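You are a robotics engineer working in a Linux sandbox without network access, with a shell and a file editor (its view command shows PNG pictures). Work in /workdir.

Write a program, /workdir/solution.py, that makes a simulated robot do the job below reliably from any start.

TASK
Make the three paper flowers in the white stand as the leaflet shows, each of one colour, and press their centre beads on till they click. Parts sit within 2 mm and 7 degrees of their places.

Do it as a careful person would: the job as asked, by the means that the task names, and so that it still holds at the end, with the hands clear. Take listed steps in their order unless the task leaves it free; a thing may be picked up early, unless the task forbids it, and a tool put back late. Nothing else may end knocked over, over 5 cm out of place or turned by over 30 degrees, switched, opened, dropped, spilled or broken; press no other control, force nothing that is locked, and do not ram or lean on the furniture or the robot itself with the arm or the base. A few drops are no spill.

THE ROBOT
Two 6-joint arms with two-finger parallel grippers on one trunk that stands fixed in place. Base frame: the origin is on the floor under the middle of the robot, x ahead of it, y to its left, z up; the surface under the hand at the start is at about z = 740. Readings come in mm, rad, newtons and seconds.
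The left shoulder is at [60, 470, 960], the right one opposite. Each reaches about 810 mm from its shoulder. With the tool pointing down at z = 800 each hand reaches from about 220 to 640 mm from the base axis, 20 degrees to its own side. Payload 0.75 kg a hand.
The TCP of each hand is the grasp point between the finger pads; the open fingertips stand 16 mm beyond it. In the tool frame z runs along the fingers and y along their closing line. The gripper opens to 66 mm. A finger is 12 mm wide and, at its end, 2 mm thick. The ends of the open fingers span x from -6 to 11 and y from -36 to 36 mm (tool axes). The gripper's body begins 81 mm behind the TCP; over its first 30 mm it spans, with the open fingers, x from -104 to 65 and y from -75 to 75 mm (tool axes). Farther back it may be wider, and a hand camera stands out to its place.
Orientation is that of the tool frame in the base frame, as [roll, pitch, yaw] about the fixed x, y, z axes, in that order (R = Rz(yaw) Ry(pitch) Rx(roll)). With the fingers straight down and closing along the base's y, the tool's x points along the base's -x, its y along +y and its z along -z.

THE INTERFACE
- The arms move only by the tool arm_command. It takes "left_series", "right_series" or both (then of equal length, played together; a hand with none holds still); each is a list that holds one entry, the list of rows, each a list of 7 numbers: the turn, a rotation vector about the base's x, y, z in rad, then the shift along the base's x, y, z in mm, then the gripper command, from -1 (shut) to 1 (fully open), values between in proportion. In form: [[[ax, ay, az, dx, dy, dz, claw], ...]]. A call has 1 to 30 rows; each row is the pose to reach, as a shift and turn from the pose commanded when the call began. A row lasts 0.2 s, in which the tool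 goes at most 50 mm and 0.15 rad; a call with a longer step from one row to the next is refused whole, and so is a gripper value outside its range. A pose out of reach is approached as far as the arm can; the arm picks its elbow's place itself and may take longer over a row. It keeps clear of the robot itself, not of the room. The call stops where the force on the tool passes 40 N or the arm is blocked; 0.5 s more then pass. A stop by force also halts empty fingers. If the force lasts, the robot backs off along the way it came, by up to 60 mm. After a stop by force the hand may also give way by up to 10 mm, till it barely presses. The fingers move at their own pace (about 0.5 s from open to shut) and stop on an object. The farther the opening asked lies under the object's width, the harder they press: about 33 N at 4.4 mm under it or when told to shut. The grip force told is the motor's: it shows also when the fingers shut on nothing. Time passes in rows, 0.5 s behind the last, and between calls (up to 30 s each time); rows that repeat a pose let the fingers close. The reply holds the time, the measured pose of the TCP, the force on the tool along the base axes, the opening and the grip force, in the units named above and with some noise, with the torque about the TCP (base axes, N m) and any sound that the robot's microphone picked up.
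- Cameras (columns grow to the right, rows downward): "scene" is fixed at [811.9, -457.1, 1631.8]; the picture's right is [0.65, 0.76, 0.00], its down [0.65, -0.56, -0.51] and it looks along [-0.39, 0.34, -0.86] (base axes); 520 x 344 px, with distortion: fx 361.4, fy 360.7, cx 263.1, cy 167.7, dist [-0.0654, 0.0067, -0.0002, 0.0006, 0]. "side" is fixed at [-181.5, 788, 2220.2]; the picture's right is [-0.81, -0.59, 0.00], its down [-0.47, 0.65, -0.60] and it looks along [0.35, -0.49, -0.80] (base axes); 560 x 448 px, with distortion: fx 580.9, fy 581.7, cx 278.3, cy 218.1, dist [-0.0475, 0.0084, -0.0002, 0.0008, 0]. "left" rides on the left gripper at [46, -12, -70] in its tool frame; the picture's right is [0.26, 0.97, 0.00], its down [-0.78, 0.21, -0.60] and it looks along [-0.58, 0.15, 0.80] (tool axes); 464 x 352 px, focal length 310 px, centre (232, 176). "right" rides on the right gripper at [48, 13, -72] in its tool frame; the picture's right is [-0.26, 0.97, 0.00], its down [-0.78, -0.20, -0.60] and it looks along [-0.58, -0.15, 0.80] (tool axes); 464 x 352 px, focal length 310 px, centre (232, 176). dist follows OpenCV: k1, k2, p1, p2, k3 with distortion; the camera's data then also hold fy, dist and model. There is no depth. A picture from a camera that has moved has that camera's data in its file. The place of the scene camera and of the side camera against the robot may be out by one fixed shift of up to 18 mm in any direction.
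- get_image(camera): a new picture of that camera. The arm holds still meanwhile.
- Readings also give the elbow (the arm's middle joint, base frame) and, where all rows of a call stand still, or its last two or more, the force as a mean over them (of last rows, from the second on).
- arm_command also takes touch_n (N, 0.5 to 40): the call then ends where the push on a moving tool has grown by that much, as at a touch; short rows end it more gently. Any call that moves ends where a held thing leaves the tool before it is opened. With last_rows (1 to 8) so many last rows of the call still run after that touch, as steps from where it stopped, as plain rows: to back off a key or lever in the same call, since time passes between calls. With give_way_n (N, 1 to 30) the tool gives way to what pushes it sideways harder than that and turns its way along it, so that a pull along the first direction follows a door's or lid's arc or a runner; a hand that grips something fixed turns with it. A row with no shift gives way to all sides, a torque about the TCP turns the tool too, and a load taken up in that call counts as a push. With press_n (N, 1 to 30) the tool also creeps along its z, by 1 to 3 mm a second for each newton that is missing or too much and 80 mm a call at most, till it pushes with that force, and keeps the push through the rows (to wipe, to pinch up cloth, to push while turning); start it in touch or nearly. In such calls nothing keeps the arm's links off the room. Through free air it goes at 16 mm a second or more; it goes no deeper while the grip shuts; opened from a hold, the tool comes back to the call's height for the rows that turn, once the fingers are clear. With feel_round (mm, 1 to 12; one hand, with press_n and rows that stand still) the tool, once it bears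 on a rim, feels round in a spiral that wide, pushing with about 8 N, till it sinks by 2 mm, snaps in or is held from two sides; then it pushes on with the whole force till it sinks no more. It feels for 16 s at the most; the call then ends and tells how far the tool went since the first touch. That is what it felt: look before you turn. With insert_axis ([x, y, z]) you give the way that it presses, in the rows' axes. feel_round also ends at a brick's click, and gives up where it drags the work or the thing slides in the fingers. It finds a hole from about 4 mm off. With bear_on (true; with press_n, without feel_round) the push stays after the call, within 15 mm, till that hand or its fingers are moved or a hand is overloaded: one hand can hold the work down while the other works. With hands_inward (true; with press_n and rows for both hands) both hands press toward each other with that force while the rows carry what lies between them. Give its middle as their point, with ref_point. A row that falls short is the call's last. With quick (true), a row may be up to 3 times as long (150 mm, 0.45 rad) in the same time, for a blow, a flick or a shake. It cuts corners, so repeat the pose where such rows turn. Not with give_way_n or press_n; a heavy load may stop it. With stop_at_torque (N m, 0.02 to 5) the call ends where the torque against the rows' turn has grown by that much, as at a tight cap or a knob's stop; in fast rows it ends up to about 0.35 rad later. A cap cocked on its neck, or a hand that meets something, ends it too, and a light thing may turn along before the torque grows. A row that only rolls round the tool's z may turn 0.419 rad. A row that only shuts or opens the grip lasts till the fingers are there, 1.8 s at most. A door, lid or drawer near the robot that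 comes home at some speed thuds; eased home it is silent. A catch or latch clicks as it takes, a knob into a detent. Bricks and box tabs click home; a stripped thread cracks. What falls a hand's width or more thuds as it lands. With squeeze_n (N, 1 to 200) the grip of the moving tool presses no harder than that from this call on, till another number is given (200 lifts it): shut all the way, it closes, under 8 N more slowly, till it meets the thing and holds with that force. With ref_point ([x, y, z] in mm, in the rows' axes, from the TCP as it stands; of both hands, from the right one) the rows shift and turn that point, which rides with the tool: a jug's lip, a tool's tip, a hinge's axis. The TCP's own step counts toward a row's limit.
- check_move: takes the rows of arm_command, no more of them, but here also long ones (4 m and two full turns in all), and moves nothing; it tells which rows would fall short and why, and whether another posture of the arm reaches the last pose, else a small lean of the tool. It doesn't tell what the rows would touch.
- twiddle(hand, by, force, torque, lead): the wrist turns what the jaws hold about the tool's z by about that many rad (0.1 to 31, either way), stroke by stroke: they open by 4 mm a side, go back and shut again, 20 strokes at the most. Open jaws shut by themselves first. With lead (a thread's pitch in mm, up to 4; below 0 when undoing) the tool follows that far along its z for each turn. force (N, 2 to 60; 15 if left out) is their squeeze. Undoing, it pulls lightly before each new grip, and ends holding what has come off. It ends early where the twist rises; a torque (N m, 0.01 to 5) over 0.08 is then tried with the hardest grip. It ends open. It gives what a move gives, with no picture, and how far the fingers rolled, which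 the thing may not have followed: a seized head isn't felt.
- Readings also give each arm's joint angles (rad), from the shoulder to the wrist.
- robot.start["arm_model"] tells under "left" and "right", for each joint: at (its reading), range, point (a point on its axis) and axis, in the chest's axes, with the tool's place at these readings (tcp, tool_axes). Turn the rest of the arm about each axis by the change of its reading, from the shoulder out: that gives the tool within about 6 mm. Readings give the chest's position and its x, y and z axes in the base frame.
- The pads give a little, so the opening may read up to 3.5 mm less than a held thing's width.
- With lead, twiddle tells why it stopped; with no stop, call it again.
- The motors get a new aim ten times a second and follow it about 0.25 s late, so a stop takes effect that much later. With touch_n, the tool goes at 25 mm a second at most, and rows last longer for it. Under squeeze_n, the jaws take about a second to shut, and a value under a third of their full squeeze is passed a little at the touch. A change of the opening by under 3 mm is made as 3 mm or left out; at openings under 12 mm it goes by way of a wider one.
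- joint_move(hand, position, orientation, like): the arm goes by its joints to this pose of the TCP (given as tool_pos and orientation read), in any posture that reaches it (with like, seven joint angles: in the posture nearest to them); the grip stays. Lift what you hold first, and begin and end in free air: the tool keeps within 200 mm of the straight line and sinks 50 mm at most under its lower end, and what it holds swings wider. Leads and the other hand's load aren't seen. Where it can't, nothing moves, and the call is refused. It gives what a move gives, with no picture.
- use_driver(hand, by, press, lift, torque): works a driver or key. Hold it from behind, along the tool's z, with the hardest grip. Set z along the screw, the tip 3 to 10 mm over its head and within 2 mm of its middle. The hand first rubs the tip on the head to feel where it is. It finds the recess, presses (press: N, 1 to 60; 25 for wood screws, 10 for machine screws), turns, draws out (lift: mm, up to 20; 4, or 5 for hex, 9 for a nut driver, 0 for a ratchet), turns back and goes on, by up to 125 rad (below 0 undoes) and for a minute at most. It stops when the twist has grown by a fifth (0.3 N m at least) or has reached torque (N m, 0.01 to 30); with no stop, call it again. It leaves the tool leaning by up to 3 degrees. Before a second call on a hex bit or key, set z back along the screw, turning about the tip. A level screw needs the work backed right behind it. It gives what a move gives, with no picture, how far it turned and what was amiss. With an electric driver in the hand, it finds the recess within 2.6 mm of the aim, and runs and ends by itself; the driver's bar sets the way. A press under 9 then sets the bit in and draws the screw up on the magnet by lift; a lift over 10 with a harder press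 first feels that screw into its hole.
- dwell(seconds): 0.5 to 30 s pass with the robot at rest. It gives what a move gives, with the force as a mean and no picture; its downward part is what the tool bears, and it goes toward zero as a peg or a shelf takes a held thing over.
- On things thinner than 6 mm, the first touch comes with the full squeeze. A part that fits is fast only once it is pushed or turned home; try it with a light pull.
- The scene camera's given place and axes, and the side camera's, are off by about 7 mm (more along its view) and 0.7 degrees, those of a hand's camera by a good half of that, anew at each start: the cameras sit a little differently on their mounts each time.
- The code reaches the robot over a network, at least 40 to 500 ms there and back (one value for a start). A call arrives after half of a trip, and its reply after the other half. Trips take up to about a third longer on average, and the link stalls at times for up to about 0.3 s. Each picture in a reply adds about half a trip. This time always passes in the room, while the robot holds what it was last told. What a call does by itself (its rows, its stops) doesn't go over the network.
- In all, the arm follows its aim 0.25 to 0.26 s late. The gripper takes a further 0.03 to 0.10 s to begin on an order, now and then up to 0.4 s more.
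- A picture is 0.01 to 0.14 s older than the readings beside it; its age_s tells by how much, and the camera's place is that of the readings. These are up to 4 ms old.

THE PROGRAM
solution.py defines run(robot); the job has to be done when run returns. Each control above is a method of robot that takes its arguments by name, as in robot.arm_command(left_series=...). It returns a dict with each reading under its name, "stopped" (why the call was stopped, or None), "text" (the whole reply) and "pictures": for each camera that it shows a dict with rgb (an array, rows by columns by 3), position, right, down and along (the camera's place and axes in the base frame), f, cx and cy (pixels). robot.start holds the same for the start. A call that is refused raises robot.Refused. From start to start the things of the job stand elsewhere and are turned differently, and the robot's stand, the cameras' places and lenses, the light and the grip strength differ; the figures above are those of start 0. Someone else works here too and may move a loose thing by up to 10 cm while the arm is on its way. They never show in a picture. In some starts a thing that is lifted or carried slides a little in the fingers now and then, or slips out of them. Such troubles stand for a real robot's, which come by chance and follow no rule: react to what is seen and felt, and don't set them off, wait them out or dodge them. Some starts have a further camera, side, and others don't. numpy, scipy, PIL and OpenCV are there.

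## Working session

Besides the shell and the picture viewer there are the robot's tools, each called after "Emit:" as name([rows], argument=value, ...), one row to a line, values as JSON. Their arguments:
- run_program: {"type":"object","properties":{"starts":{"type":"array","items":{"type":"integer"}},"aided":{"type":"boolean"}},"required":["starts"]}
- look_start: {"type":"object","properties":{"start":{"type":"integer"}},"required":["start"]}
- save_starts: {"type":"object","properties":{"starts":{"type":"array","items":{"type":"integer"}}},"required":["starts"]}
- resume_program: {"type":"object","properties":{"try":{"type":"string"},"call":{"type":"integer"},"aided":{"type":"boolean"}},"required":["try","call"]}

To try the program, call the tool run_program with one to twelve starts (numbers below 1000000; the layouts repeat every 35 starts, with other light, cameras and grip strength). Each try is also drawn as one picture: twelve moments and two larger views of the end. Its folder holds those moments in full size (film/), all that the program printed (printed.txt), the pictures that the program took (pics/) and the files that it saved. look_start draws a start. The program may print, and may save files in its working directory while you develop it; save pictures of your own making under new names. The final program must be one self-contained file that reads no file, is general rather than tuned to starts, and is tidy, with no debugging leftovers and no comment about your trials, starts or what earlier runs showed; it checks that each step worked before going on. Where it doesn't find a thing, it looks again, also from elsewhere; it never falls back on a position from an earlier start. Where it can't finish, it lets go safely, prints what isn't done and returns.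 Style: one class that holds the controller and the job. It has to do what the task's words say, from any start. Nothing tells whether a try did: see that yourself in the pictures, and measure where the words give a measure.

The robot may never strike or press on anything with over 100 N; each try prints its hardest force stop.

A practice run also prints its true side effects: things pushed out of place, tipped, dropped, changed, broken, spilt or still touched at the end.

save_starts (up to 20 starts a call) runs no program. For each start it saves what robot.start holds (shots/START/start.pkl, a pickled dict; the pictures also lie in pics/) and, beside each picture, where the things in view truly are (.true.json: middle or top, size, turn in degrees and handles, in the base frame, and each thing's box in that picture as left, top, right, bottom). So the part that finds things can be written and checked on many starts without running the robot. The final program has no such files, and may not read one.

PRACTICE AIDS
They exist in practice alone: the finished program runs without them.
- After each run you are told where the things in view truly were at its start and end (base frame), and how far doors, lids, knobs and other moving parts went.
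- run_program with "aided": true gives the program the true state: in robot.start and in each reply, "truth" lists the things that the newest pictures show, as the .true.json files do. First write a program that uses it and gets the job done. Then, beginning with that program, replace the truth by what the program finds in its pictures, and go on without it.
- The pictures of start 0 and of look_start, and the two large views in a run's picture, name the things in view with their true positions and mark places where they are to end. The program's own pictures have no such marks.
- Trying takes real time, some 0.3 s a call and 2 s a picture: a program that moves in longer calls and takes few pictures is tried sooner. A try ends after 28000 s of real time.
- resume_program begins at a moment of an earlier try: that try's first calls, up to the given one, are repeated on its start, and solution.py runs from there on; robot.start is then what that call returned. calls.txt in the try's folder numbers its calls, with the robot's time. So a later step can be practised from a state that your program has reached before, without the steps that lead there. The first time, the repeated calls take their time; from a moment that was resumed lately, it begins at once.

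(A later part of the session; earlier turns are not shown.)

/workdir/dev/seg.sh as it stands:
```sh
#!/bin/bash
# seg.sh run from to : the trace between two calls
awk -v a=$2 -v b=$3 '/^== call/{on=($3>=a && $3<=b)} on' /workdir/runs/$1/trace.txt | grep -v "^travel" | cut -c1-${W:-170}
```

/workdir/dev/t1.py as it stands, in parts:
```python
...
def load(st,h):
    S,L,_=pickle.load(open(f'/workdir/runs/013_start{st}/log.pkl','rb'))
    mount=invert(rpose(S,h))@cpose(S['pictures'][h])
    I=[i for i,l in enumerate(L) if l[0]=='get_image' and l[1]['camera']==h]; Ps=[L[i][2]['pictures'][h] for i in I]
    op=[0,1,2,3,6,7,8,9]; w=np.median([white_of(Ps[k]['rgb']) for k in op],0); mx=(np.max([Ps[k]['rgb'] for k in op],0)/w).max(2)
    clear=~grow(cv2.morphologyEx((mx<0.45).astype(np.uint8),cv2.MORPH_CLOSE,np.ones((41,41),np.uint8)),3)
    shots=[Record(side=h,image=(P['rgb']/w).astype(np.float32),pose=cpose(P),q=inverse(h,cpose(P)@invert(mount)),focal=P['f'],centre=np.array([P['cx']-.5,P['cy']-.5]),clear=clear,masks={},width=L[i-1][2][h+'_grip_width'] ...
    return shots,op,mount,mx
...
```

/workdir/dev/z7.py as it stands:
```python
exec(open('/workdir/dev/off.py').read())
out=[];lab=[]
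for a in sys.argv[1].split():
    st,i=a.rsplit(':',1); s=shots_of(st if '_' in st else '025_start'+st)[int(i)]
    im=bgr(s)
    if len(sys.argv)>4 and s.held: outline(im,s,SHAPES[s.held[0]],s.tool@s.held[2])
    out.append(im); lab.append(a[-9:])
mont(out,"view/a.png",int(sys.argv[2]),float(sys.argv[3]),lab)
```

```bash
cd /workdir && python3 dev/z7.py "030_start39:158 030_start39:159 030_start39:160 030_start39:161 030_start38:179 030_start38:180 030_start38:171 030_start38:172 030_start38:183" 3 0.95 && cat src/b_shapes.py
```

```text
# ---------------------------------------------------------------- the parts

# Each colour's hue (degrees) and least strength in the plane of log(red / green) and log(blue / green).
TINTS = {"purple": (66, 0.17), "pink": (24, 0.16), "yellow": (-78, 0.31), "green": (-125, 0.25),
         "wood": (-48, 0.2), "brown": (-39, 0.22)}
COLOURS = ("pink", "yellow", "purple")
SIXTH = np.pi / 3
STAND_Z = 787.0
CARD_Z = 756.0
BOARD_HALF = (140.0, 125.0)
STAND_HALF = (105.0, 34.0)
PEGS = (((-88, 0, 88), (-82, 0, 82)), ((-44, 26, 96), (0,)))
PITCH = 70.0
RECESS = 3.0
STEM = 126.0
SHOULDER_Z = 100.0
BLOCK = 22.0


def ring(radius, height, x=0.0, count=24):
    angles = np.arange(count) * 2 * np.pi / count
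    return np.stack([x + radius * np.cos(angles), radius * np.sin(angles), np.full(count, float(height))], 1)


def rings(*profile):
    return np.concatenate([ring(radius, height) for radius, height in profile])


def box_corners(xs, ys, zs):
    return np.array([(x, y, z) for x in xs for y in ys for z in zs], float)


def balls(points, radius):
    return np.c_[points, np.full(len(points), float(radius))]


def make_shape(solids, sheets=(), holes=(), **facts):
    """A silhouette model: convex solids, thin sheets (polygons) and holes (pairs of rings).

    Its balls (x, y, z, radius), given among the facts, stand for it as an obstacle.
    """
    pieces = [*solids, *sheets, *(rim for hole in holes for rim in hole)]
    points = np.concatenate(pieces)
    low, high = points.min(0), points.max(0)
    return Record(points=points, hull=points[ConvexHull(points).vertices], cuts=np.cumsum([len(piece) for piece in pieces])[:-1],
                  solids=len(solids), sheets=len(sheets), centre=(low + high) / 2, size=float((high - low).max()), **facts)


def petal_shape(radii, half_angles, heights, hub):
    """Six petals, the first along x, round a hub with a hole."""
    sheets = []
    for k in range(6):
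        angles = k * SIXTH + np.outer(half_angles, np.linspace(-1, 1, 5))
        grid = np.stack([radii[:, None] * np.cos(angles), radii[:, None] * np.sin(angles),
                         np.broadcast_to(heights[:, None], angles.shape)], -1)
        sheets += [np.concatenate([inner, outer[::-1]]) for inner, outer in zip(grid, grid[1:])]
    body = np.r_[balls(ring(radii[-1] - 2, heights[-1] - 2, count=30), 2),
                 balls(ring(radii[4] - 2, heights[4] - 1, count=18), 2), balls(ring(4, 3, count=3), 3)]
    return make_shape([rings((7, 0), (7, hub))], sheets, [(ring(2.95, 0), ring(2.95, hub))],
                      radius=radii[-1], height=max(heights[-1], hub), hub=hub, profile=(radii, heights), balls=body)


def cup_shape(radius, height, foot, curve, slit, corner, bluntness, bulge):
    t = np.array([0, .2, .4, .58, .7, .8, .88, .94, .98, 1])
    radii = 6.5 + (radius - 6.5) * (t + bulge * t * (1 - t))
    gap = np.interp(t, [0, corner], [slit, slit / 4])
    rounding = np.sqrt(np.clip(1 - np.clip((t - corner) / (1 - corner), 0, 1) ** bluntness, 0, 1))
    return petal_shape(radii, (SIXTH / 2 - gap / 2 / radii) * rounding, foot + (height - foot) * t ** curve, 5.0)


def collar_shape():
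    t = np.array([0, .15, .3, .5, .65, .78, .87, .94, .98, 1])
    along = 6.5 + 20.5 * t
    across = 6.62 * np.clip(np.sin(np.pi * (0.07 + 0.93 * t)), 0, 1) ** 0.47
    return petal_shape(np.hypot(along, across), np.arctan2(across, along), 6 + 1.8 * t ** 2, 7.8)


def bead_shape(radius=7.5, waist=11.0, height=18.5):
    dome = [(radius * np.cos(a), waist + (height - waist) * np.sin(a)) for a in np.linspace(0, 1.45, 7)]
    return make_shape([rings((radius - 0.2, 0), (radius, 0.4), *dome)], radius=radius, height=height,
                      balls=balls(box_corners([0], [0], [6.5, 11.5]), 8))


def stem_shape():
    """The green stalk; its wooden pin counts as an obstacle only."""
    solids = [rings((3.1, 0), (3.5, 0.5), (3.5, 92)), rings((3.5, 92), (7, SHOULDER_Z - 0.5), (7, SHOULDER_Z))]
    body = np.r_[balls(box_corners([0], [0], np.arange(3, STEM, 6)), 3.7), [[0, 0, SHOULDER_Z - 3, 7]]]
    return make_shape(solids, radius=3.5, height=STEM, balls=body)


def card_shape():
    holes = [(ring(5.5, 0, x), ring(5.5, 3, x)) for x in (-PITCH, 0, PITCH)]
    return make_shape([box_corners((-98, 98), (-27, 27), (0, 3))], holes=holes, radius=27.0, height=3.0,
                      balls=balls(box_corners(np.linspace(-95, 95, 25), np.linspace(-24, 24, 5), [0]), 3.5))


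def stand_shape():
    """The stand, with its origin in the middle of its top."""
    xs, ys, zs = np.linspace(-101, 101, 26), np.linspace(-30, 30, 9), (-4, -16, -28, -40)
    body = np.r_[box_corners(xs, ys[[0, -1]], zs), box_corners(xs[[0, -1]], ys[1:-1], zs), box_corners(xs[1:-1:2], ys[2:-2:2], [-4])]
    return make_shape([box_corners((-105, 105), (-34, 34), (-1, 0))], balls=balls(body, 4.5))


SHAPES = {
    "stand": stand_shape(),
    "card": card_shape(),
    "stem": stem_shape(),
    "bead": bead_shape(),
    "collar": collar_shape(),
    "large": cup_shape(28.0, 13, 2.08, 2.04, 2.0, 0.48, 4.07, 0.60),
    "middle": cup_shape(21.5, 13, 1.77, 2.01, 1.1, 0.51, 3.47, 0.55),
    "small": cup_shape(15.5, 12, 2.45, 2.34, 1.0, 0.58, 3.51, 0.47),
}
CUPS = ("large", "middle", "small")


def as_balls(kind, pose):
    body = SHAPES[kind].balls
    return np.c_[apply(pose, body[:, :3]), body[:, 3]]


def finger_shape(opening, roots=True):
    """Both fingers in the tool frame: a wedge each, and the block that it grows from."""
    pieces = [np.r_[box_corners((-1.4, 8.7), (0, 0.2), (16,)), box_corners((-18.9, 18.7), (4.5, 22.1), (-34,))]]
    if roots:
        pieces.append(np.r_[box_corners((-15, 20), (7, 37), (-32,)), box_corners((-15, 29), (7, 37), (-52,))])
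    return make_shape([(piece + [0, opening / 2, 0]) * [1, sign, 1] for piece in pieces for sign in (1, -1)])


# The hand behind the fingers, as boxes (x from, x to, half width, z from, z to): slides, camera, bracket, wrist.
HAND_BOXES = ((-32, 32, 75, -115, -78), (20, 68, 36, -115, -60), (-106, -20, 26, -142, -88), (-45, 45, 50, -245, -111))


def hand_gap(points, opening):
    """At least how far points, given in the tool frame, lie from the hand."""
    x, y, z = points[..., 0], np.abs(points[..., 1]), points[..., 2]
    back, out = 16 - z, y - opening / 2
    gap = np.max([-back, back - 52, 0.98 * (x - 8.7 - 0.2 * back), 0.94 * (-1.4 - 0.35 * back - x),
                  -out, 0.92 * (out - 2 - 0.41 * back)], 0)
    for x0, x1, half, z0, z1 in ((-19, 29, opening / 2 + 37, -80, -32), *HAND_BOXES):
        beyond = np.maximum([np.maximum(x0 - x, x - x1), y - half, np.maximum(z0 - z, z - z1)], 0)
        gap = np.minimum(gap, np.sqrt((beyond ** 2).sum(0)))
    return gap


def hand_corners(opening):
    boxes = ((-19, 29, opening / 2 + 37, -80, -32), *HAND_BOXES)
    return np.concatenate([box_corners((x0, x1), (-half, half), (z0, z1)) for x0, x1, half, z0, z1 in boxes])


def body_gap(side, poses, opening):
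    """How far the hand keeps from the robot's own stand and from the arm's base, at poses as they are read."""
    corners, angles = apply(poses, np.r_[finger_ends(opening), hand_corners(opening)]), np.linspace(0, np.pi / 2, 7)
    beyond = (corners - BODY_EDGE) @ np.array([np.cos(angles), 0 * angles, np.sin(angles)])
    edge = beyond.reshape(len(poses), -1, 8, len(angles)).min(2).max(2) - [14, 14, 2, 8, -3, 8, -8]
    offsets = corners - SHOULDER[side] + 60 * UP
    offsets[..., 2] = np.maximum(offsets[..., 2], 0)
    return np.minimum(edge.min(1), length(offsets).min(1) - 95)


def arm_balls(side, joints):
    """A hand and its forearm as obstacles."""
    tool = forward(side, joints)
    hand = np.array([(0, 0, 0, 38), (0, 0, -50, 70), (0, 0, -100, 85), (-70, 0, -115, 50), (0, 0, -165, 65)])
    elbow = SHOULDER[side] + rotation(2, joints[0]) @ rotation(1, joints[1])[:, 0] * LINKS[0]
    return np.r_[np.c_[apply(tool, hand[:, :3]), hand[:, 3]], balls(np.linspace(apply(tool, -LINKS[2] * UP), elbow, 6), 60)]


def finger_ends(opening):
    """Corners of the two fingertips and of the fingers a little way up."""
    corners = np.r_[box_corners((-1.4, 8.7), (0, 2), (16,)), box_corners((-4.9, 10.7), (0, 6), (6,))] + [0, opening / 2, 0]
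    return np.r_[corners, corners * [1, -1, 1]]


def pinch_point(tilt, depth):
    """The middle of the fingers' faces at a height above their lowest corner, in the frame of the tilted tool."""
    outline = np.array([[-18.9, 0, -34], [-1.4, 0, 16], [8.7, 0, 16], [18.7, 0, -34], [-18.9, 0, -34]])
    heights = outline @ leaning(0, tilt)[2]
    heights -= heights.min() + depth
    return np.mean([a + (b - a) * ha / (ha - hb)
                    for a, b, ha, hb in zip(outline, outline[1:], heights, heights[1:]) if ha * hb < 0], 0)


def pinches(places, spins, tilts, depths, lie=np.eye(4)):
    """Tool poses in the frame of a part that lies a certain way, each with a cost.

    Places (x and z), spins and tilts (degrees), and depths (of the fingertips under the place) map to costs.
    """
    return [(invert(lie) @ frame([x, 0, z], leaning(np.radians(spin), np.radians(tilt)))
             @ frame(-pinch_point(np.radians(tilt), depth)), places[x, z] + spins[spin] + tilts[tilt] + depths[depth])
            for x, z in places for spin in spins for tilt in tilts for depth in depths]


def petal_pinches(height, spins, depths):
    """Grasps across a cup or collar: the usual ones, and some with the very fingertips for a part that leans."""
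    tilts = {30: 0, 23: 0.15, 34: 0.1, 38: 0.25, 15: 0.6, 43: 0.6, 50: 1.2, 5: 1.5, 60: 2.5, -10: 3, -36: 2, -45: 2}
    return pinches({(0, height): 0}, spins, tilts, depths) + [
        (frame(height * UP, leaning(np.radians(spin), np.radians(tilt))) @ frame([-3.6, 0, -11.5]), spins[spin] + 2 + abs(tilt - 40) / 30)
        for spin in spins for tilt in (-100, -80, -60, -40, -25, 45, 55, 65, 75, 85, 95, 110)]


def hub_pinches(depth):
    """Grasps for a cup or collar that lies upside down."""
    return pinches({(0, -depth / 3): 0}, dict.fromkeys((0, 20, 40), 0), {43: 0, 38: 0.5, -46: 1}, {2 * depth / 3: 0}, UPTURNED)


def grasp_table(width, gape, squeeze, turns, upright, fallen=()):
    """The ways to hold a part, which looks the same so many times in a full turn."""
    poses, costs = map(np.array, zip(*upright, *fallen))
    return Record(width=width, gape=gape, squeeze=squeeze, poses=poses, costs=costs,
                  fallen=np.arange(len(costs)) >= len(upright),
                  symmetry=frame(axes=rotation(2, np.arange(turns) * 2 * np.pi / turns)))


UPTURNED = frame(axes=rotation(0, np.pi))
ON_SIDE = frame(axes=rotation(1, np.pi / 2))
SIDE_TILTS = {-50: 0.3, -42: 0.1, -33: 0, -22: 0, 0: 0, 20: 0, 32: 0, 42: 0.1, 50: 0.4}
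GRASPS = {
    "card": grasp_table(54, OPEN, 6, 2, pinches(
        {(x, 1.5): (x / 40) ** 2 for x in (0, 25, -25, 50, -50, 75, -75)}, {0: 0},
        {20: 0, 10: 0.1, 30: 0.1, 0: 0.4, 38: 0.5, 45: 1.2, -15: 1, -30: 1.5, -42: 2}, {3.5: 0, 0.8: 4})),
    "stem": grasp_table(7, 36, 8, 24, pinches({(0, 79): 0}, {0: 0}, {55: 0, 48: 0.3, 62: 0.4}, {5: 0}),
                        pinches({(78, 0): 0}, {0: 0, 180: 0}, SIDE_TILTS, {4.3: 0}, ON_SIDE)),
    "bead": grasp_table(15, 30, 15, 24,
                        pinches({(0, 11): 0}, {0: 0}, {30: 0, 22: 0.2, 38: 0.2, 12: 0.7, 45: 0.8, 53: 2.0}, {4: 0}),
                        pinches({(8, 0): 0, (10, 0): 0.4}, {0: 0, 180: 0}, SIDE_TILTS, {4.5: 0}, ON_SIDE)
                        + pinches({(9.2, 0): 2}, {90: 0, 270: 0}, {-25: 0, 0: 0, 25: 0, 40: 0.2}, {4.5: 0}, ON_SIDE)),
    "collar": grasp_table(54, OPEN, 5, 6, petal_pinches(7.3, {30: 0}, {6.3: 0, 4.5: 1.2, 3: 2.5})
                          + pinches({(-12, 7.3): 3}, {0: 0}, {30: 0, 20: 0.2, 36: 0.1, 41: 0.3, 50: 1.2}, {6.3: 0, 4.5: 1.2})
                          + pinches({(12, 7.3): 3}, {0: 0}, {-35: 1, -41: 1, -47: 1}, {6: 0}), hub_pinches(5.0)),
    **{kind: grasp_table(2 * SHAPES[kind].radius, min(2 * SHAPES[kind].radius + 14, OPEN), 5, 6,
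                         petal_pinches(SHAPES[kind].height - 1, {30: 0, 0: 0.3, 15: 1, 45: 1}, {7: 0, 4: 1}), hub_pinches(2.6))
       for kind in CUPS},
}
# Grasps for a part that is on its pin, where the cup under it leaves the fingers little room.
TWISTS = {kind: grasp_table(GRASPS[kind].width, GRASPS[kind].width + gap, GRASPS[kind].squeeze, 24 if kind == "bead" else 6,
                            pinches({(0, height): 0}, {30: 0}, {30: 0, 20: 0.2, 38: 0.2, 5: 0.6, 46: 0.6}, {depth: 0}))
          for kind, gap, height, depth in (("collar", 12, 7.3, 4.5), ("large", 10, 12, 6), ("middle", 5, 12, 3.5),
                                           ("small", 5, 11, 3.5), ("bead", 4.5, 11, 4))}

# The parts of a flower in the leaflet's order: height over the stem's foot, turn from the stand's row,
# and how far over that height the part is let go.
STACK = {"stem": (0.0, 0.0, 0.0), "collar": (100.0, SIXTH / 2, 3.0), "large": (107.8, 0.0, 4.0),
         "middle": (110.8, SIXTH / 2, 7.0), "small": (113.8, 0.0, 7.5), "bead": (116.8, 0.0, 0.0)}
# Each flower's colour, its place along the stand's row, which runs to the robot's left, and its hole's depth.
FLOWERS = (("pink", PITCH, 39.0), ("purple", -PITCH, 39.0), ("yellow", 0.0, 21.0))
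ROUND = ("stem", "bead")
NAMES = {"card": "card", "stem": "stem", "collar": "collar", "bead": "bead", **{kind: kind + " cup" for kind in CUPS}}
# How deep a stem is led into its hole, and how far over the table a part is let go.
ENTRY = 14.0
DROP = 1.5
# The cost of one more grasp, and of a grasp with little room to spare.
RELAY = 5.0
SQUEEZE_IN = 4.0
TRIES_PER_GRASP = 3
# The mishaps that a step may have.
PATIENCE = 12
# By how much petals may be turned, and a flower's head be off its place, before that is put right.
ASKEW = 0.07
ASLANT = 3.0
# The force with which a fingertip bears on the card, in N.
NUDGE = 2.0
# The share of a part's outline that may disagree with a close picture.
FAIR_MISS = {"card": 0.15, "stem": 0.3, "bead": 0.25, "collar": 0.18, **dict.fromkeys(CUPS, 0.15)}


def has_fallen(kind, pose):
    """Whether a stem or bead lies on its side, or another part upside down."""
    return pose[2, 2] < (0.5 if kind in ROUND else -0.6)


def upturned(part):
    return part.kind not in ROUND and has_fallen(part.kind, part.pose)


def span(kind, pose, slack):
    """How wide a part is where it is taken, and how far the fingers open for it: less, where room is short."""
    width, gape = (14, 30) if kind not in ROUND and has_fallen(kind, pose) else (GRASPS[kind].width, GRASPS[kind].gape)
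    return width, gape - 0.48 * slack * (gape - width)


def side_axes(kind, direction):
    """The axes of a stem or bead that lies on its side, with its top toward a direction."""
    return rotation(2, direction) @ rotation(1, np.pi / 2 - 0.035 * (kind == "stem"))


def release_at(part, rest):
    """Where a part is let go over a rest, and the leans from which it falls into that."""
    if upturned(part):
        return shifted(rest, 22 * UP), np.radians([-66, 66, -73, 73])
    steady = rest[2, 2] < 0.5 or part.kind in ("card", "stem")
    return shifted(rest, DROP * UP), np.radians([0] if steady else [0, -12, 12, -23, 23] + [-38, 38] * (part.kind != "bead"))
```

View /workdir/view/a.png

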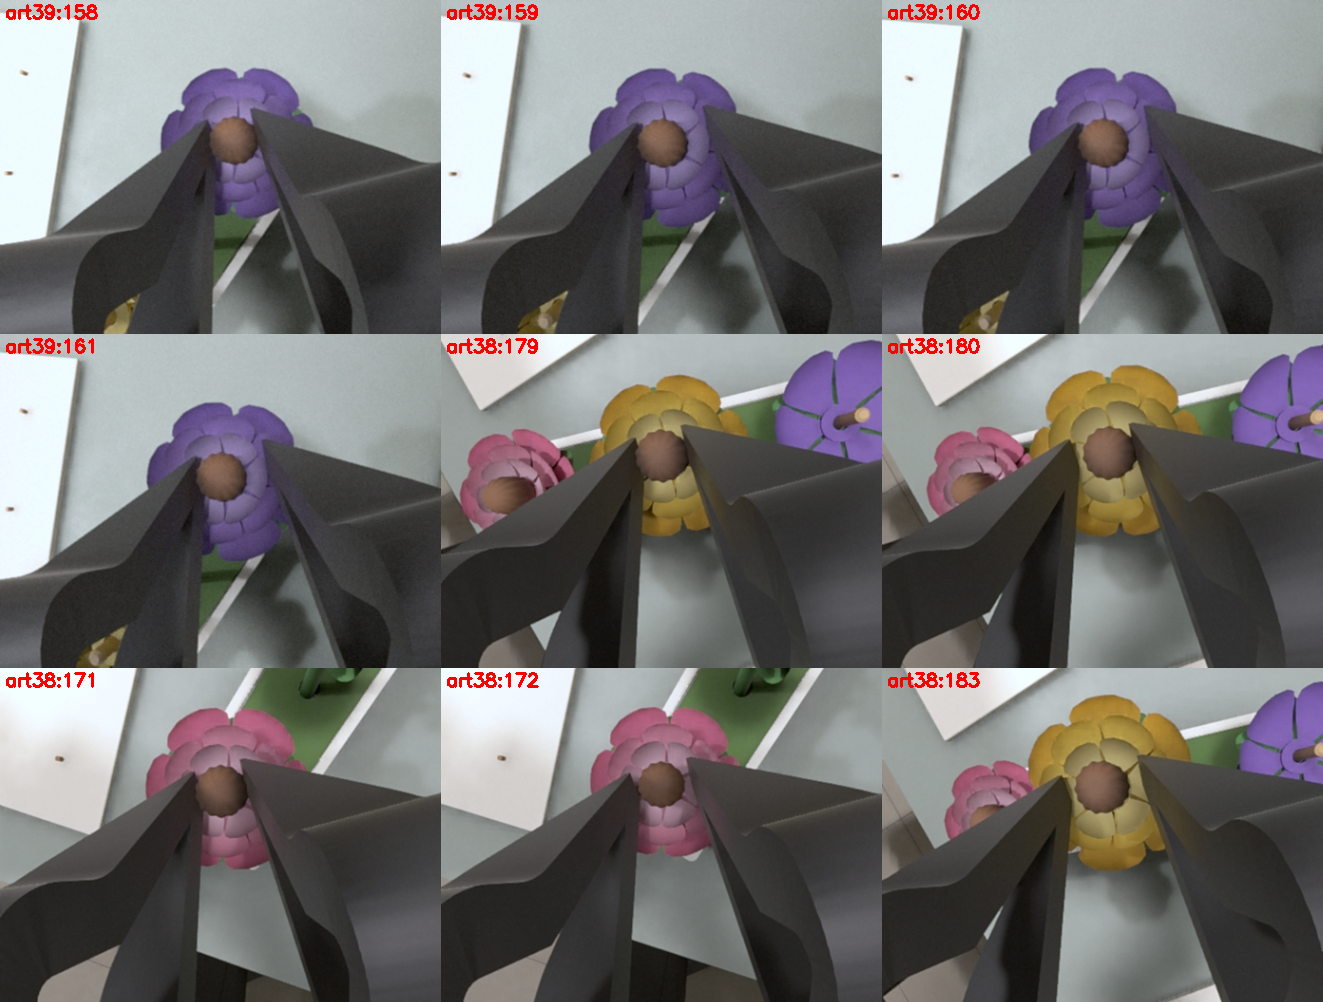

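```bash
cd /workdir && cat dev/off.py && cat > dev/lg.py <<'E'
"""lg.py run side from to: the calls"""
exec(open('/workdir/dev/off.py').read())
run,side,a,b=sys.argv[1],sys.argv[2],int(sys.argv[3]),int(sys.argv[4])
L=pickle.load(open(f'/workdir/runs/{run}/log.pkl','rb'))[1]
for i in range(a-1,b):
    n,k,r=L[i]
    if n=='get_image': print(i+1,'pic'); continue
    rows=k.get(side+'_series',[[None]])[0]
    print(i+1,n[:3],len(rows),None if rows[-1] is None else (np.round(rows[-1][3:6],1),round((rows[-1][6]+1)*33,1)),k.get('squeeze_n'),'pos',r[side+'_tool_pos'],'open',r[side+'_grip_width'],'gf',r[side+'_grasp_force'],'F',r[side+'_ft_force'])
E
python3 dev/lg.py 030_start39 right 691 720; python3 dev/lg.py 030_start38 right 736 760;  python3 dev/lg.py 030_start38 right 695 703
```

```text
import sys,glob,pickle,time,json,os
os.environ['OMP_NUM_THREADS']='1'; os.environ['OPENBLAS_NUM_THREADS']='1'
_f='/tmp/all%d.py'%os.getuid(); _s=''.join(open(f).read() for f in sorted(glob.glob('/workdir/src/[a-y]*.py'))+['/workdir/dev/rec.py']); open(_f,'w').write(_s); exec(compile(_s,_f,'exec'))
sys.path.insert(0,'/workdir/dev'); from mont import mont; from plot import plot; from lay import layout
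np.set_printoptions(precision=2,suppress=True,linewidth=220); cv2.setNumThreads(1)
def bgr(shot,g=0.8): return (np.clip(shot.image*0.85,0,1)**g*255).astype(np.uint8)[...,::-1].copy()
def outline(im,shot,shape,pose,col=(0,0,255),s=1):
    a=render(shot,shape,pose,(0,0,464,352),0.5); a=cv2.resize(a,None,fx=s,fy=s,interpolation=cv2.INTER_LINEAR)
    c,_=cv2.findContours((a>.5).astype(np.uint8),cv2.RETR_LIST,cv2.CHAIN_APPROX_NONE); cv2.drawContours(im,c,-1,col,1)
def loadF(st,path=None):
    F=Florist.__new__(Florist); F.__dict__=pickle.load(open(path or f'/tmp/F{st}.pkl','rb')); return F
def stateF(run,call='end'): return _restore('/workdir/runs/'+run,call)
class _Shots:
    def __init__(s,S): s.S=S
    def __len__(s): return len(s.S)
    def __getitem__(s,i):
        x=Record(**vars(s.S[i])); x.masks={}
        if x.image.ndim<3: x.image=(cv2.imdecode(x.image,1)/x.white).astype(np.float32); x.clear=np.unpackbits(x.clear).reshape(352,464)>0
        else: x.image=x.image.astype(np.float32)
        return x
def shots_of(run): return _Shots(pickle.load(open(f'/workdir/runs/{run}/shots.pkl','rb')))
def log_of(run): return pickle.load(open(f'/workdir/runs/{run}/log.pkl','rb'))
def rectify(s,T,xr,yr,k=8,gamma=0.8):
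    xs=np.arange(*xr,1/k); ys=np.arange(*yr,1/k); P=np.dstack([*np.meshgrid(xs,ys),np.zeros((len(ys),len(xs)))])
    px=project(s,apply(T,P)).astype(np.float32); return cv2.remap(bgr(s,gamma),px[...,0],px[...,1],cv2.INTER_CUBIC)
def newF(st):
    """the state after the survey of one of the recorded starts, in the present form"""
    G=loadF(st,f'/workdir/states/G{st}.pkl'); F=Florist(Record(start=pickle.load(open(f'/workdir/shots/{st}/start.pkl','rb'))))
    F.overview=G.overview
    for h,a in F.arms.items():
        for k in ('mount','white','aim','grip','synced','parked','errors','model','joints','opening'): setattr(a,k,getattr(G.arms[h],k))
        a.shot=[s for s in F.overview if s.side==h][-1]
    F.reply=G.reply; F.rounds=1; F.find_furniture(); F.stand.pose=G.stand.pose; F.stand.sure=True
    if F.stand.pose[1,0]<0: F.stand.pose=F.stand.pose@frame(axes=rotation(2,np.pi))
    F.spot_parts(F.parts,F.overview); F.robot=None
    return F

def modern(F):
    F.__dict__.pop('laid',None)
    for p in F.parts: p.placed=p.placed or None; p.clicked=False
    F.steps=[Record(kind=k,flower=f,patience=PATIENCE) for k,f in [("card",None),*((k,f) for k in STACK for f in F.flowers)]]
    return F
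def loadS(st):
    F=modern(loadF(st,f'/workdir/states/S{st}.pkl'))
    for x in F.overview+[a.shot for a in F.arms.values()]: x.image=x.image.astype(np.float32)
    return F
691 arm 2 (array([-0.2, -0.7, -9.8]), 0.0) None pos [530.9, 2.7, 880.0] open 14.0 gf 14.6 F [4.3, 4.3, 5.0]
692 arm 2 (array([0., 0., 0.]), 0.0) 200 pos [531.5, 3.3, 879.8] open 13.8 gf 26.8 F [5.4, 5.1, 5.1]
693 arm 2 (array([-5.2, -3.3, -9. ]), 0.0) None pos [528.3, 1.1, 879.8] open 13.8 gf 27.3 F [4.4, 4.7, 8.8]
694 arm 2 (array([-2.2, -1.3, -8.8]), 0.0) None pos [526.8, 0.7, 879.8] open 13.8 gf 26.9 F [-1.3, -2.9, 10.2]
695 arm 2 (array([-0.9, -0.8, -8.7]), 0.0) None pos [526.3, 2.5, 879.3] open 13.8 gf 26.8 F [-2.8, -4.0, 14.5]
696 arm 2 (array([-0.1, -2.9, -8.6]), 0.0) None pos [526.7, 2.4, 876.7] open 13.8 gf 27.3 F [-4.0, -4.1, 15.8]
697 arm 5 (array([ 8.5,  8.3, 35. ]), 0.0) None pos [527.8, 1.0, 876.5] open 13.8 gf 27.1 F [-2.7, -1.9, 1.4]
698 arm 2 (array([1.2, 3.2, 2.8]), 0.0) None pos [529.4, 3.1, 876.6] open 13.8 gf 26.6 F [-5.2, -7.3, 0.9]
699 arm 2 (array([-2.8, -1. ,  3.4]), 0.0) None pos [529.2, 3.3, 876.6] open 13.8 gf 27.1 F [2.7, 4.8, 1.7]
700 arm 3 (array([0., 0., 0.]), 19.5) 5 pos [529.5, 2.4, 877.8] open 22.1 gf 6.4 F [-2.2, -2.8, 0.6]
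701 arm 4 (array([ 2.8,  2. , 11.7]), 19.5) None pos [529.6, 1.5, 883.0] open 22.1 gf 5.8 F [-3.9, -4.4, -1.1]
702 arm 3 (array([0., 0., 0.]), 18.9) 5 pos [529.7, 1.5, 883.3] open 21.8 gf 5.9 F [-3.3, -4.7, -1.1]
703 arm 4 (array([-1.9, -2.5, 12.5]), 18.9) None pos [529.3, 1.3, 888.6] open 21.8 gf 6.0 F [7.5, 7.6, -1.5]
704 pic
705 arm 5 (array([  3.7,  -0.4, -26.9]), 18.9) None pos [532.0, 0.5, 880.0] open 21.8 gf 6.0 F [-2.5, -2.1, 1.5]
706 arm 3 (array([0., 0., 0.]), 19.5) 5 pos [532.1, 0.5, 879.8] open 21.8 gf 5.9 F [-2.5, -2.0, 1.6]
707 arm 4 (array([ 1.1,  0.6, 15.5]), 19.5) None pos [531.5, -0.2, 884.1] open 21.8 gf 5.5 F [-4.1, -3.6, -1.1]
708 arm 3 (array([0., 0., 0.]), 18.6) 5 pos [532.0, 0.0, 885.5] open 21.8 gf 5.9 F [-4.1, -5.3, -1.4]
709 arm 4 (array([-2. , -2.7, 13.7]), 18.6) None pos [531.4, -0.4, 891.2] open 21.8 gf 5.5 F [7.1, 8.2, -1.4]
710 pic
711 arm 6 (array([  0.4,  -1.5, -26.9]), 18.6) None pos [532.6, -2.0, 879.5] open 21.6 gf 5.3 F [2.8, 1.6, 2.4]
712 arm 3 (array([0., 0., 0.]), 19.5) 5 pos [532.5, -2.0, 879.3] open 21.8 gf 5.7 F [3.0, 2.4, 0.5]
713 arm 4 (array([ 2. ,  2.1, 13.8]), 19.5) None pos [532.1, -2.0, 884.6] open 21.8 gf 5.5 F [-3.2, -4.8, -1.7]
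714 arm 3 (array([0., 0., 0.]), 18.6) 5 pos [532.2, -1.9, 884.9] open 21.8 gf 4.9 F [-3.7, -3.5, -1.6]
715 arm 4 (array([-1.3, -2.9, 13.2]), 18.6) None pos [531.6, -2.1, 889.7] open 21.8 gf 5.5 F [4.5, 6.5, -1.7]
716 pic
717 arm 5 (array([  2.2,   2.6, -28.6]), 18.6) None pos [532.8, -1.1, 878.3] open 21.8 gf 5.5 F [-3.7, -5.9, 1.5]
718 arm 3 (array([0., 0., 0.]), 19.5) 5 pos [532.9, -1.1, 878.2] open 21.8 gf 5.8 F [-3.2, -4.5, 1.0]
719 arm 5 (array([-1. , -4.1, 35.5]), 19.5) None pos [532.1, -1.8, 898.6] open 21.8 gf 5.3 F [6.4, 6.3, -1.5]
720 arm 3 (array([0., 0., 0.]), 50.0) 5 pos [529.6, -0.0, 900.0] open 49.9 gf 0.0 F [4.0, 5.2, -1.2]
736 arm 2 (array([0., 0., 0.]), 0.0) 200 pos [480.2, -4.6, 899.1] open 13.6 gf 32.5 F [2.0, 2.9, -0.1]
737 arm 2 (array([-1.1, -3.4, -7.7]), 0.0) None pos [481.3, -5.6, 898.1] open 13.6 gf 32.8 F [3.7, 3.7, 6.4]
738 arm 2 (array([-2.4, -2.4, -7.5]), 0.0) None pos [480.4, -7.7, 898.0] open 13.6 gf 33.1 F [-0.8, -0.7, 7.8]
739 arm 2 (array([-1.3, -0.4, -7.4]), 0.0) None pos [481.9, -9.8, 897.7] open 13.6 gf 33.5 F [-2.5, -3.2, 9.0]
740 arm 2 (array([-3.1,  1.9, -7.3]), 0.0) None pos [482.9, -8.4, 897.6] open 13.6 gf 33.2 F [-2.9, -4.8, 11.1]
741 arm 2 (array([-4.4,  0.9, -7.2]), 0.0) None pos [475.7, -1.9, 896.8] open 13.6 gf 33.5 F [-4.0, -2.5, 14.6]
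742 arm 6 (array([12.3,  3.3, 37.1]), 0.0) None pos [479.2, -5.4, 897.8] open 13.6 gf 32.7 F [2.8, 2.9, 0.6]
743 arm 2 (array([ 0.7,  1.2, -2.7]), 0.0) None pos [479.5, -5.2, 897.9] open 13.6 gf 32.6 F [-1.2, -1.0, 0.3]
744 arm 3 (array([0., 0., 0.]), 19.5) 5 pos [479.9, -3.7, 898.4] open 20.5 gf 2.0 F [0.4, 1.2, 1.1]
745 arm 4 (array([ 0.5,  3.1, 11.9]), 19.5) None pos [479.5, -4.0, 903.8] open 20.2 gf 1.8 F [-6.5, -4.9, -2.3]
746 arm 3 (array([0., 0., 0.]), 17.0) 5 pos [478.5, -2.5, 906.2] open 18.9 gf 9.3 F [-7.4, -4.8, -1.1]
747 arm 4 (array([-4.6, -1. , 16.1]), 17.0) None pos [474.4, -0.8, 910.0] open 18.5 gf 7.2 F [6.0, 6.6, -1.9]
748 pic
749 arm 5 (array([ -1.3,   0.3, -24.2]), 17.0) None pos [474.8, -1.6, 896.9] open 18.5 gf 7.8 F [3.6, 4.7, 0.7]
750 arm 3 (array([0., 0., 0.]), 19.5) 5 pos [472.8, -1.6, 896.4] open 18.3 gf 6.8 F [-3.3, -3.9, -1.0]
751 arm 4 (array([ 1.7,  1.3, 11.5]), 19.5) None pos [473.1, -1.7, 901.3] open 18.3 gf 6.7 F [-3.5, -4.2, -2.2]
752 arm 3 (array([0., 0., 0.]), 16.0) 5 pos [473.2, -1.5, 901.7] open 18.3 gf 7.0 F [-4.6, -3.4, -2.3]
753 arm 4 (array([-1. ,  1. ,  8.2]), 16.0) None pos [473.3, -1.6, 906.6] open 18.3 gf 7.0 F [-3.2, -2.7, -3.8]
754 pic
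755 arm 6 (array([  0.2,  -6.2, -23.9]), 16.0) None pos [472.4, -1.0, 896.0] open 18.3 gf 7.0 F [3.8, 4.9, 3.5]
756 arm 3 (array([0., 0., 0.]), 19.5) 5 pos [470.9, -0.7, 895.8] open 18.3 gf 6.8 F [-1.9, -1.0, -0.2]
757 arm 4 (array([-4.9,  9.3, 15. ]), 19.5) None pos [469.7, 0.3, 902.1] open 18.0 gf 6.5 F [-3.9, -3.6, -2.6]
758 arm 3 (array([0., 0., 0.]), 16.0) 5 pos [469.8, 0.4, 902.4] open 18.0 gf 6.6 F [-4.3, -3.4, -1.7]
759 arm 4 (array([-2. , -3.2, 11. ]), 16.0) None pos [469.5, -0.0, 909.5] open 18.0 gf 5.6 F [6.1, 5.6, -1.0]
760 pic
695 arm 2 (array([-0.2, -3.8, -6.8]), 0.0) None pos [408.0, 19.2, 880.5] open 13.6 gf 33.0 F [-0.3, -0.5, 13.4]
696 arm 5 (array([ 6.8, 12.4, 28.3]), 0.0) None pos [410.8, 19.5, 881.4] open 13.6 gf 33.3 F [-1.4, -3.0, 1.1]
697 arm 3 (array([0., 0., 0.]), 19.5) 5 pos [410.4, 19.9, 881.4] open 20.7 gf 0.1 F [0.1, 0.1, 0.2]
698 arm 4 (array([ 0.3, -2.6, 19. ]), 19.5) None pos [409.8, 18.9, 887.7] open 20.7 gf 0.1 F [2.9, 5.0, -1.7]
699 arm 3 (array([0., 0., 0.]), 17.5) 5 pos [409.7, 17.3, 887.3] open 17.6 gf 0.1 F [1.4, 0.9, -1.7]
700 arm 4 (array([-1.6,  0.9,  9.5]), 17.5) None pos [409.3, 16.6, 893.6] open 17.6 gf 0.1 F [0.5, 1.3, -2.7]
701 pic
702 arm 5 (array([-1.6, -2.5, 19. ]), 17.5) None pos [408.6, 15.6, 913.7] open 17.6 gf 0.0 F [0.9, 1.5, -3.0]
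703 arm 3 (array([0., 0., 0.]), 50.0) 5 pos [408.2, 14.3, 914.0] open 49.5 gf 0.1 F [-0.1, -0.7, -2.5]
```

```bash
cd /workdir && dev/seg.sh 030_start36 1030 1160 | grep -v "pic \|lowered\|load "; echo; dev/seg.sh 030_start37 150 210 | grep -v "pic "; dev/seg.sh 030_start37 297 340 | grep -v "pic "
```

```text
== call 1030 t 1681 bead purple
pin score 1.0
sight [ 0.  -0.1  0. ]
press 3 False [-2.4 -0.5 -0. ] 13.6
press 6 False [-3.9 -1.4 -0.3] 13.6
press 9 False [-4.4 -1.6 -0.8] 13.6
  [1052] heard: snap
press 12 True [-4.9 -3.2 -1.7] 13.6
eased [ 1.2  0.8 -0.6]
upright [ 0.4 -0.6 -0.4]
bloom purple [ 0.4 -0.6 -0.4] spin -2.2 miss 0.03
== call 1061 t 1721 bead purple
bead purple [ 1.5 -2.   0. ] miss 0.13 True
bloom purple [-0.1 -0.7 -0.4] spin -2.2 miss 0.03
spins [2.2] 0.28
== call 1062 t 1721 bead yellow
loose brown [ 610. -266.] bead 0.005 [618.0, -269.8, 750.0] tilt 87.2 az 151 yaw -63.8
== call 1068 t 1739 bead yellow
plan bead right cost 9.1 take 0.2 grasp 20 relay
check bead [618.0, -269.8, 747.5] tilt 90.0 az 151 yaw 151.3 -> [618.0, -270.1, 747.5] tilt 90.0 az 151 yaw 151.4 0.005
shut bead right 14.0 miss [-0.5  0.2 -0.9] [604.9, -262.9, 758.5] tilt 20.0 az -29 yaw -28.6
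== call 1075 t 1752 bead yellow
put down [356.0, 64.0, 740.0] tilt 0.0 az 0 yaw 0.0 [348.7, 64.3, 762.1] tilt 47.3 az -0 yaw 180.0 9.0
== call 1082 t 1767 bead yellow
loose brown [352.  66.] bead 0.019 [351.1, 66.0, 738.7] tilt 0.3 az 132 yaw -0.0
== call 1085 t 1777 bead yellow
plan bead left cost 1.0 take 0.2 grasp 0 direct
check bead [351.0, 66.1, 740.0] tilt 0.0 az 0 yaw -0.0 -> [351.5, 64.8, 740.0] tilt 0.0 az 0 yaw -0.0 0.021
shut bead left 14.0 miss [ 0.2 -0.1 -0.9] [345.9, 59.2, 761.6] tilt 30.0 az 45 yaw 45.0
== call 1094 t 1795 bead yellow
pin score 0.94
sight [-0.5 -2.7  0. ]
press 3 False [-3.1 -1.5  0.7] 13.6
press 6 False [-7.  -3.7  0. ] 13.6
press 9 False [-6.1 -3.8 -0.3] 13.6
  [1110] heard: snap
press 12 True [-2.6 -2.  -0.9] 13.6
eased [-0.   0.3  1.9]
upright [-0.   0.3  1.9]
bloom yellow [-1.7  1.  -0. ] spin -1.4 miss 0.04
== call 1118 t 1827 bead yellow
bead yellow [ 1.4 -1.7  0. ] miss 0.05 True
bloom yellow [-0.1 -0.2  0.4] spin -1.3 miss 0.03
spins [1.3 0.5] 0.39
== call 1119 t 1827 bead purple
bead purple [ 1.6 -1.5 -0. ] miss 0.17 True
bloom purple [-0.5 -0.6  0.3] spin -2.1 miss 0.03
spins [2.1 4.4] 0.56
take hold bead left [0.4 0.  0.2]
upright [0.  0.8 0.3]
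bloom purple [ 1.1  1.2 -0.1] spin 0.8 miss 0.04
Trouble: the purple flower wasn't straight and fast.
== call 1139 t 1853 bead purple
bead purple [ 1.8  1.2 -0. ] miss 0.16 True
bloom purple [-0.   0.1 -0.3] spin 0.5 miss 0.03
spins [ -0.5 -17.2] 0.4
take hold bead left [0.2 0.1 0.5]
upright [0.  0.3 0.3]
bloom purple [ 0.8 -2.5 -0.5] spin -8.1 miss 0.03
Trouble: the purple flower wasn't straight and fast.
== call 1155 t 1873 bead purple
bead purple [ 0.7 -1.7 -0. ] miss 0.19 True
bloom purple [ 0.  -0.9 -0.6] spin -8.2 miss 0.03
spins [ 8.2 -8.6] 0.49
== call 1156 t 1873 bead yellow
bead yellow [ 1.2 -1.7  0. ] miss 0.06 True
bloom yellow [-0.3 -0.2  0.8] spin -1.3 miss 0.03
spins [1.3 0.4] 0.43
Not done: the middle cup of the pink flower.
Not done: the small cup of the pink flower.
Not done: the bead of the pink flower.
calls 1159 pics 365 clock 1878.1 real s 3682 cpu 129

== call 154 t 320 stem yellow
pin score 1.0
lean yellow [-2.   0.5  0. ]
== call 155 t 320 collar pink
plan collar right cost 0.2 take 0.1 grasp 0 direct
check collar [399.1, -351.1, 748.0] tilt 0.0 az 0 yaw 30.4 -> [398.3, -351.8, 748.0] tilt 0.0 az 0 yaw 29.9 0.004
shut collar right 63.9 miss [-0.  -0.3  2.7] [405.6, -351.8, 763.6] tilt 30.0 az 180 yaw 179.9
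blocked 66.0 63.9
Trouble: the fingers missed the collar.
== call 165 t 346 collar pink
loose green [ 400. -352.] collar 0.024 [398.2, -351.6, 749.0] tilt 1.4 az -57 yaw 29.8
== call 169 t 352 collar pink
plan collar right cost 0.2 take 0.1 grasp 0 direct
check collar [398.3, -351.8, 748.0] tilt 0.0 az 0 yaw 29.8 -> [398.2, -351.6, 748.0] tilt 0.0 az 0 yaw 29.8 0.005
shut collar right 63.9 miss [-0.3  1.1  2.5] [405.4, -351.6, 763.6] tilt 30.0 az 180 yaw 179.8
blocked 66.0 63.9
Trouble: the fingers missed the collar.
== call 178 t 373 collar pink
loose green [ 398. -352.] collar 0.025 [398.1, -351.4, 748.7] tilt 1.7 az -41 yaw 29.9
== call 182 t 378 collar pink
plan collar right cost 0.2 take 0.1 grasp 0 direct
check collar [398.3, -351.6, 748.0] tilt 0.0 az 0 yaw 29.9 -> [398.6, -351.7, 748.0] tilt 0.0 az 0 yaw 29.8 0.004
Trouble: the fingers don't get round the collar.
== call 189 t 392 collar pink
loose green [ 398. -354.] collar 0.023 [398.5, -351.4, 749.1] tilt 1.9 az -59 yaw 29.8
== call 193 t 398 collar pink
plan collar right cost 0.2 take 0.1 grasp 0 direct
check collar [398.6, -351.6, 748.0] tilt 0.0 az 0 yaw 29.8 -> [398.5, -351.6, 748.0] tilt 0.0 az 0 yaw 29.8 0.005
shut collar right 63.6 miss [1.1 0.  2.7] [405.7, -351.6, 763.6] tilt 30.0 az 180 yaw 179.8
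blocked 66.0 63.6
Trouble: the fingers missed the collar.
== call 203 t 420 collar pink
loose green [ 400. -352.] collar 0.024 [398.3, -351.3, 749.2] tilt 1.7 az -60 yaw 29.7
== call 207 t 426 collar pink
plan collar right cost 0.2 take 0.1 grasp 0 direct
check collar [398.4, -351.5, 748.0] tilt 0.0 az 0 yaw 29.7 -> [398.6, -351.5, 748.0] tilt 0.0 az 0 yaw 29.9 0.005
shut collar right 63.6 miss [0.6 0.3 2.7] [405.9, -351.5, 763.6] tilt 30.0 az 180 yaw 179.9
blocked 66.0 63.6
Trouble: the fingers missed the collar.
== call 297 t 595 collar purple
plan collar right cost 0.2 take 0.1 grasp 0 direct
check collar [398.8, -351.3, 748.0] tilt 0.0 az 0 yaw 29.8 -> [399.0, -351.0, 748.0] tilt 0.0 az 0 yaw 29.8 0.005
shut collar right 63.9 miss [0.9 0.6 2.7] [406.3, -351.0, 763.6] tilt 30.0 az 180 yaw 179.8
blocked 66.0 63.9
Trouble: the fingers missed the collar.
== call 307 t 618 collar purple
loose green [ 400. -352.] collar 0.028 [398.8, -351.0, 749.0] tilt 1.5 az -53 yaw 29.7
== call 311 t 623 collar purple
plan collar right cost 0.2 take 0.1 grasp 0 direct
check collar [398.9, -351.2, 748.0] tilt 0.0 az 0 yaw 29.7 -> [399.0, -351.0, 748.0] tilt 0.0 az 0 yaw 29.8 0.005
shut collar right 63.6 miss [-0.1 -0.3  2.5] [406.3, -351.0, 763.6] tilt 30.0 az 180 yaw 179.8
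blocked 66.0 63.6
Trouble: the fingers missed the collar.
== call 320 t 644 collar purple
loose green [ 400. -352.] collar 0.028 [398.9, -350.9, 748.7] tilt 1.7 az -44 yaw 29.7
== call 324 t 649 collar purple
plan collar right cost 0.2 take 0.1 grasp 0 direct
check collar [399.1, -351.0, 748.0] tilt 0.0 az 0 yaw 29.7 -> [399.3, -350.8, 748.0] tilt 0.0 az 0 yaw 29.8 0.005
Trouble: the fingers don't get round the collar.
== call 332 t 664 collar purple
loose green [ 400. -352.] collar 0.028 [398.6, -350.9, 749.1] tilt 2.4 az -48 yaw 29.8
== call 336 t 670 collar purple
plan collar right cost 0.2 take 0.1 grasp 0 direct
check collar [398.8, -351.1, 748.0] tilt 0.0 az 0 yaw 29.8 -> [398.9, -350.8, 748.0] tilt 0.0 az 0 yaw 29.7 0.005
shut collar right 63.9 miss [0.9 0.  2.5] [406.1, -350.8, 763.6] tilt 30.0 az 180 yaw 179.7
blocked 66.0 63.9
Trouble: the fingers missed the collar.
```

```bash
cd /workdir && grep -h -A2 "^shut collar" runs/030_start3[689]/trace.txt | grep -v "pic \|^--" | cut -c1-150; grep -A2 "^shut collar" runs/030_start37/trace.txt | grep -v "pic \|^--" | tail -4| cut -c1-150; python3 dev/lg.py 030_start37 right 158 165; python3 dev/lg.py 030_start38 right 201 210
```

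```text
shut collar left 53.6 miss [ 0.8 -0.4  1.4] [299.7, -10.4, 756.8] tilt 15.0 az -135 yaw -134.8
load collar moved [-0.2  0.3  0. ] turn [ 0.  -0.   0.5] miss 0.038 shown 0.91 53.6
shut collar right 53.6 miss [ 0.7 -0.3  0.9] [468.6, -138.0, 763.6] tilt 30.0 az -27 yaw -26.9
load collar moved [0.1 0.1 0. ] turn [-0.  -0.  -0.5] miss 0.013 shown 0.91 53.6
shut collar right 53.6 miss [-0.   0.2  0.7] [531.2, -61.5, 755.6] tilt 30.0 az 68 yaw 67.9
load collar moved [ 0.3  0.7 -4.8] turn [-2.   1.2 -0.3] miss 0.028 shown 0.96 53.6
shut collar left 53.6 miss [0.3 0.1 1. ] [297.5, 68.8, 756.3] tilt 23.0 az 90 yaw 90.4
load collar moved [ 0.4 -0.   0. ] turn [ 0.  -0.   0.6] miss 0.025 shown 0.92 53.6
shut collar right 53.5 miss [0.6 0.1 1. ] [587.0, -321.6, 763.6] tilt 30.0 az -64 yaw -64.5
load collar moved [-0.1 -0.4  0. ] turn [0.  0.  0.9] miss 0.030 shown 0.92 53.5
shut collar right 55.0 miss [-0.   0.3  1.5] [473.7, -263.5, 762.8] tilt 36.0 az -76 yaw -76.3
Trouble: the collar has slipped from the fingers.
shut collar right 46.6 miss [0.9 0.8 1.7] [470.0, -115.6, 755.6] tilt 30.0 az 141 yaw 141.4
load collar moved [-0.3  0.1  0. ] turn [ 0.  -0.   1.7] miss 0.029 shown 0.86 46.6
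shut collar right 53.7 miss [ 0.5 -0.1  1.5] [479.8, -275.7, 762.5] tilt 38.0 az -105 yaw -104.7
load collar moved [-0.3 -0.   0. ] turn [0. 0. 1.] miss 0.019 shown 0.92 53.7
shut collar right 53.6 miss [ 0.1 -0.1  1.6] [452.3, -252.1, 763.6] tilt 30.0 az 180 yaw 179.9
load collar moved [ 0.2  0.1 -0. ] turn [-0.  -0.  -0.1] miss 0.017 shown 0.92 53.6
shut collar right 46.5 miss [0.3 0.4 1.5] [515.0, -271.5, 763.6] tilt 30.0 az 90 yaw 89.9
load collar moved [-0.2  0.5 -0. ] turn [-0.  -0.   1.6] miss 0.017 shown 0.91 46.5
shut collar right 53.6 miss [-0.4  0.8  1.7] [600.7, -130.8, 763.6] tilt 30.0 az 15 yaw 14.6
load collar moved [1.2 0.2 0. ] turn [-0.   0.  -0.6] miss 0.028 shown 0.92 53.6
blocked 66.0 64.2
Trouble: the fingers missed the collar.
shut collar right 53.4 miss [0.4 0.5 2.7] [406.9, -350.5, 763.6] tilt 30.0 az 180 yaw 179.7
load collar moved [-0.4 -0.2  0. ] turn [ 0.  -0.   0.1] miss 0.018 shown 0.92 53.4
158 pic
159 arm 4 (array([ -0.3,   2.9, -30.4]), 66.0) None pos [401.5, -353.4, 775.0] open 65.7 gf 0.0 F [1.0, -0.4, 1.9]
160 arm 4 (array([ -1.5,  -1.2, -14.7]), 66.0) None pos [400.9, -353.7, 762.6] open 65.7 gf 0.2 F [0.9, -0.5, 8.3]
161 arm 2 (array([-0.3, -0.1, -0.9]), 66.0) None pos [400.9, -353.7, 762.6] open 65.7 gf 0.1 F [0.8, -1.2, 11.0]
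162 arm 2 (array([-0.2,  0.1, -0.6]), 66.0) None pos [400.9, -353.7, 762.5] open 65.7 gf 0.0 F [2.2, -0.8, 12.3]
163 arm 2 (array([0., 0., 0.]), 0.0) 5 pos [400.9, -353.9, 762.5] open 63.9 gf 4.3 F [0.7, -1.2, 12.7]
164 arm 3 (array([0., 0., 0.]), 66.0) 5 pos [400.9, -353.9, 762.5] open 63.9 gf 3.5 F [-0.5, -1.6, 12.5]
165 arm 7 (array([ 3.8, -0.4, 46.3]), 66.0) None pos [400.1, -354.9, 794.2] open 65.7 gf 0.0 F [3.7, 0.3, -3.6]
201 arm 4 (array([  3.5,   2.7, -28.6]), 66.0) None pos [474.3, -267.4, 776.4] open 65.6 gf 0.0 F [-3.1, -2.3, 1.3]
202 arm 4 (array([ -2.7,  -1.8, -15.8]), 66.0) None pos [474.6, -266.9, 764.8] open 65.3 gf 0.1 F [-2.4, -0.5, 3.9]
203 arm 15 (array([-0.4, -0.2, -0.1]), 66.0) None pos [474.7, -266.8, 764.8] open 65.6 gf 0.3 F [0.0, 2.3, 5.9]
204 arm 15 (array([-0.3,  0.3, -0.5]), 66.0) None pos [474.7, -266.8, 764.8] open 65.6 gf 0.1 F [-0.1, 1.7, 7.7]
205 arm 2 (array([0., 0., 0.]), 0.0) 5 pos [473.7, -267.4, 764.6] open 55.0 gf 3.6 F [-1.2, 0.5, 7.6]
206 arm 7 (array([ 1.6,  6.7, 49.7]), 0.0) None pos [474.8, -265.9, 799.7] open 28.8 gf 0.1 F [5.6, 3.7, -2.8]
207 pic
208 arm 7 (array([ 1.5,  1.8, 36.4]), 0.0) None pos [473.8, -266.1, 833.0] open 0.0 gf 8.2 F [-1.1, -0.9, -3.8]
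209 arm 2 (array([0., 0., 0.]), 0.0) 5 pos [474.0, -265.8, 833.4] open 0.0 gf 8.0 F [-0.4, -1.1, -3.3]
210 arm 3 (array([0., 0., 0.]), 66.0) 5 pos [474.5, -265.6, 835.3] open 65.6 gf 0.1 F [-2.1, -1.3, -2.1]
```

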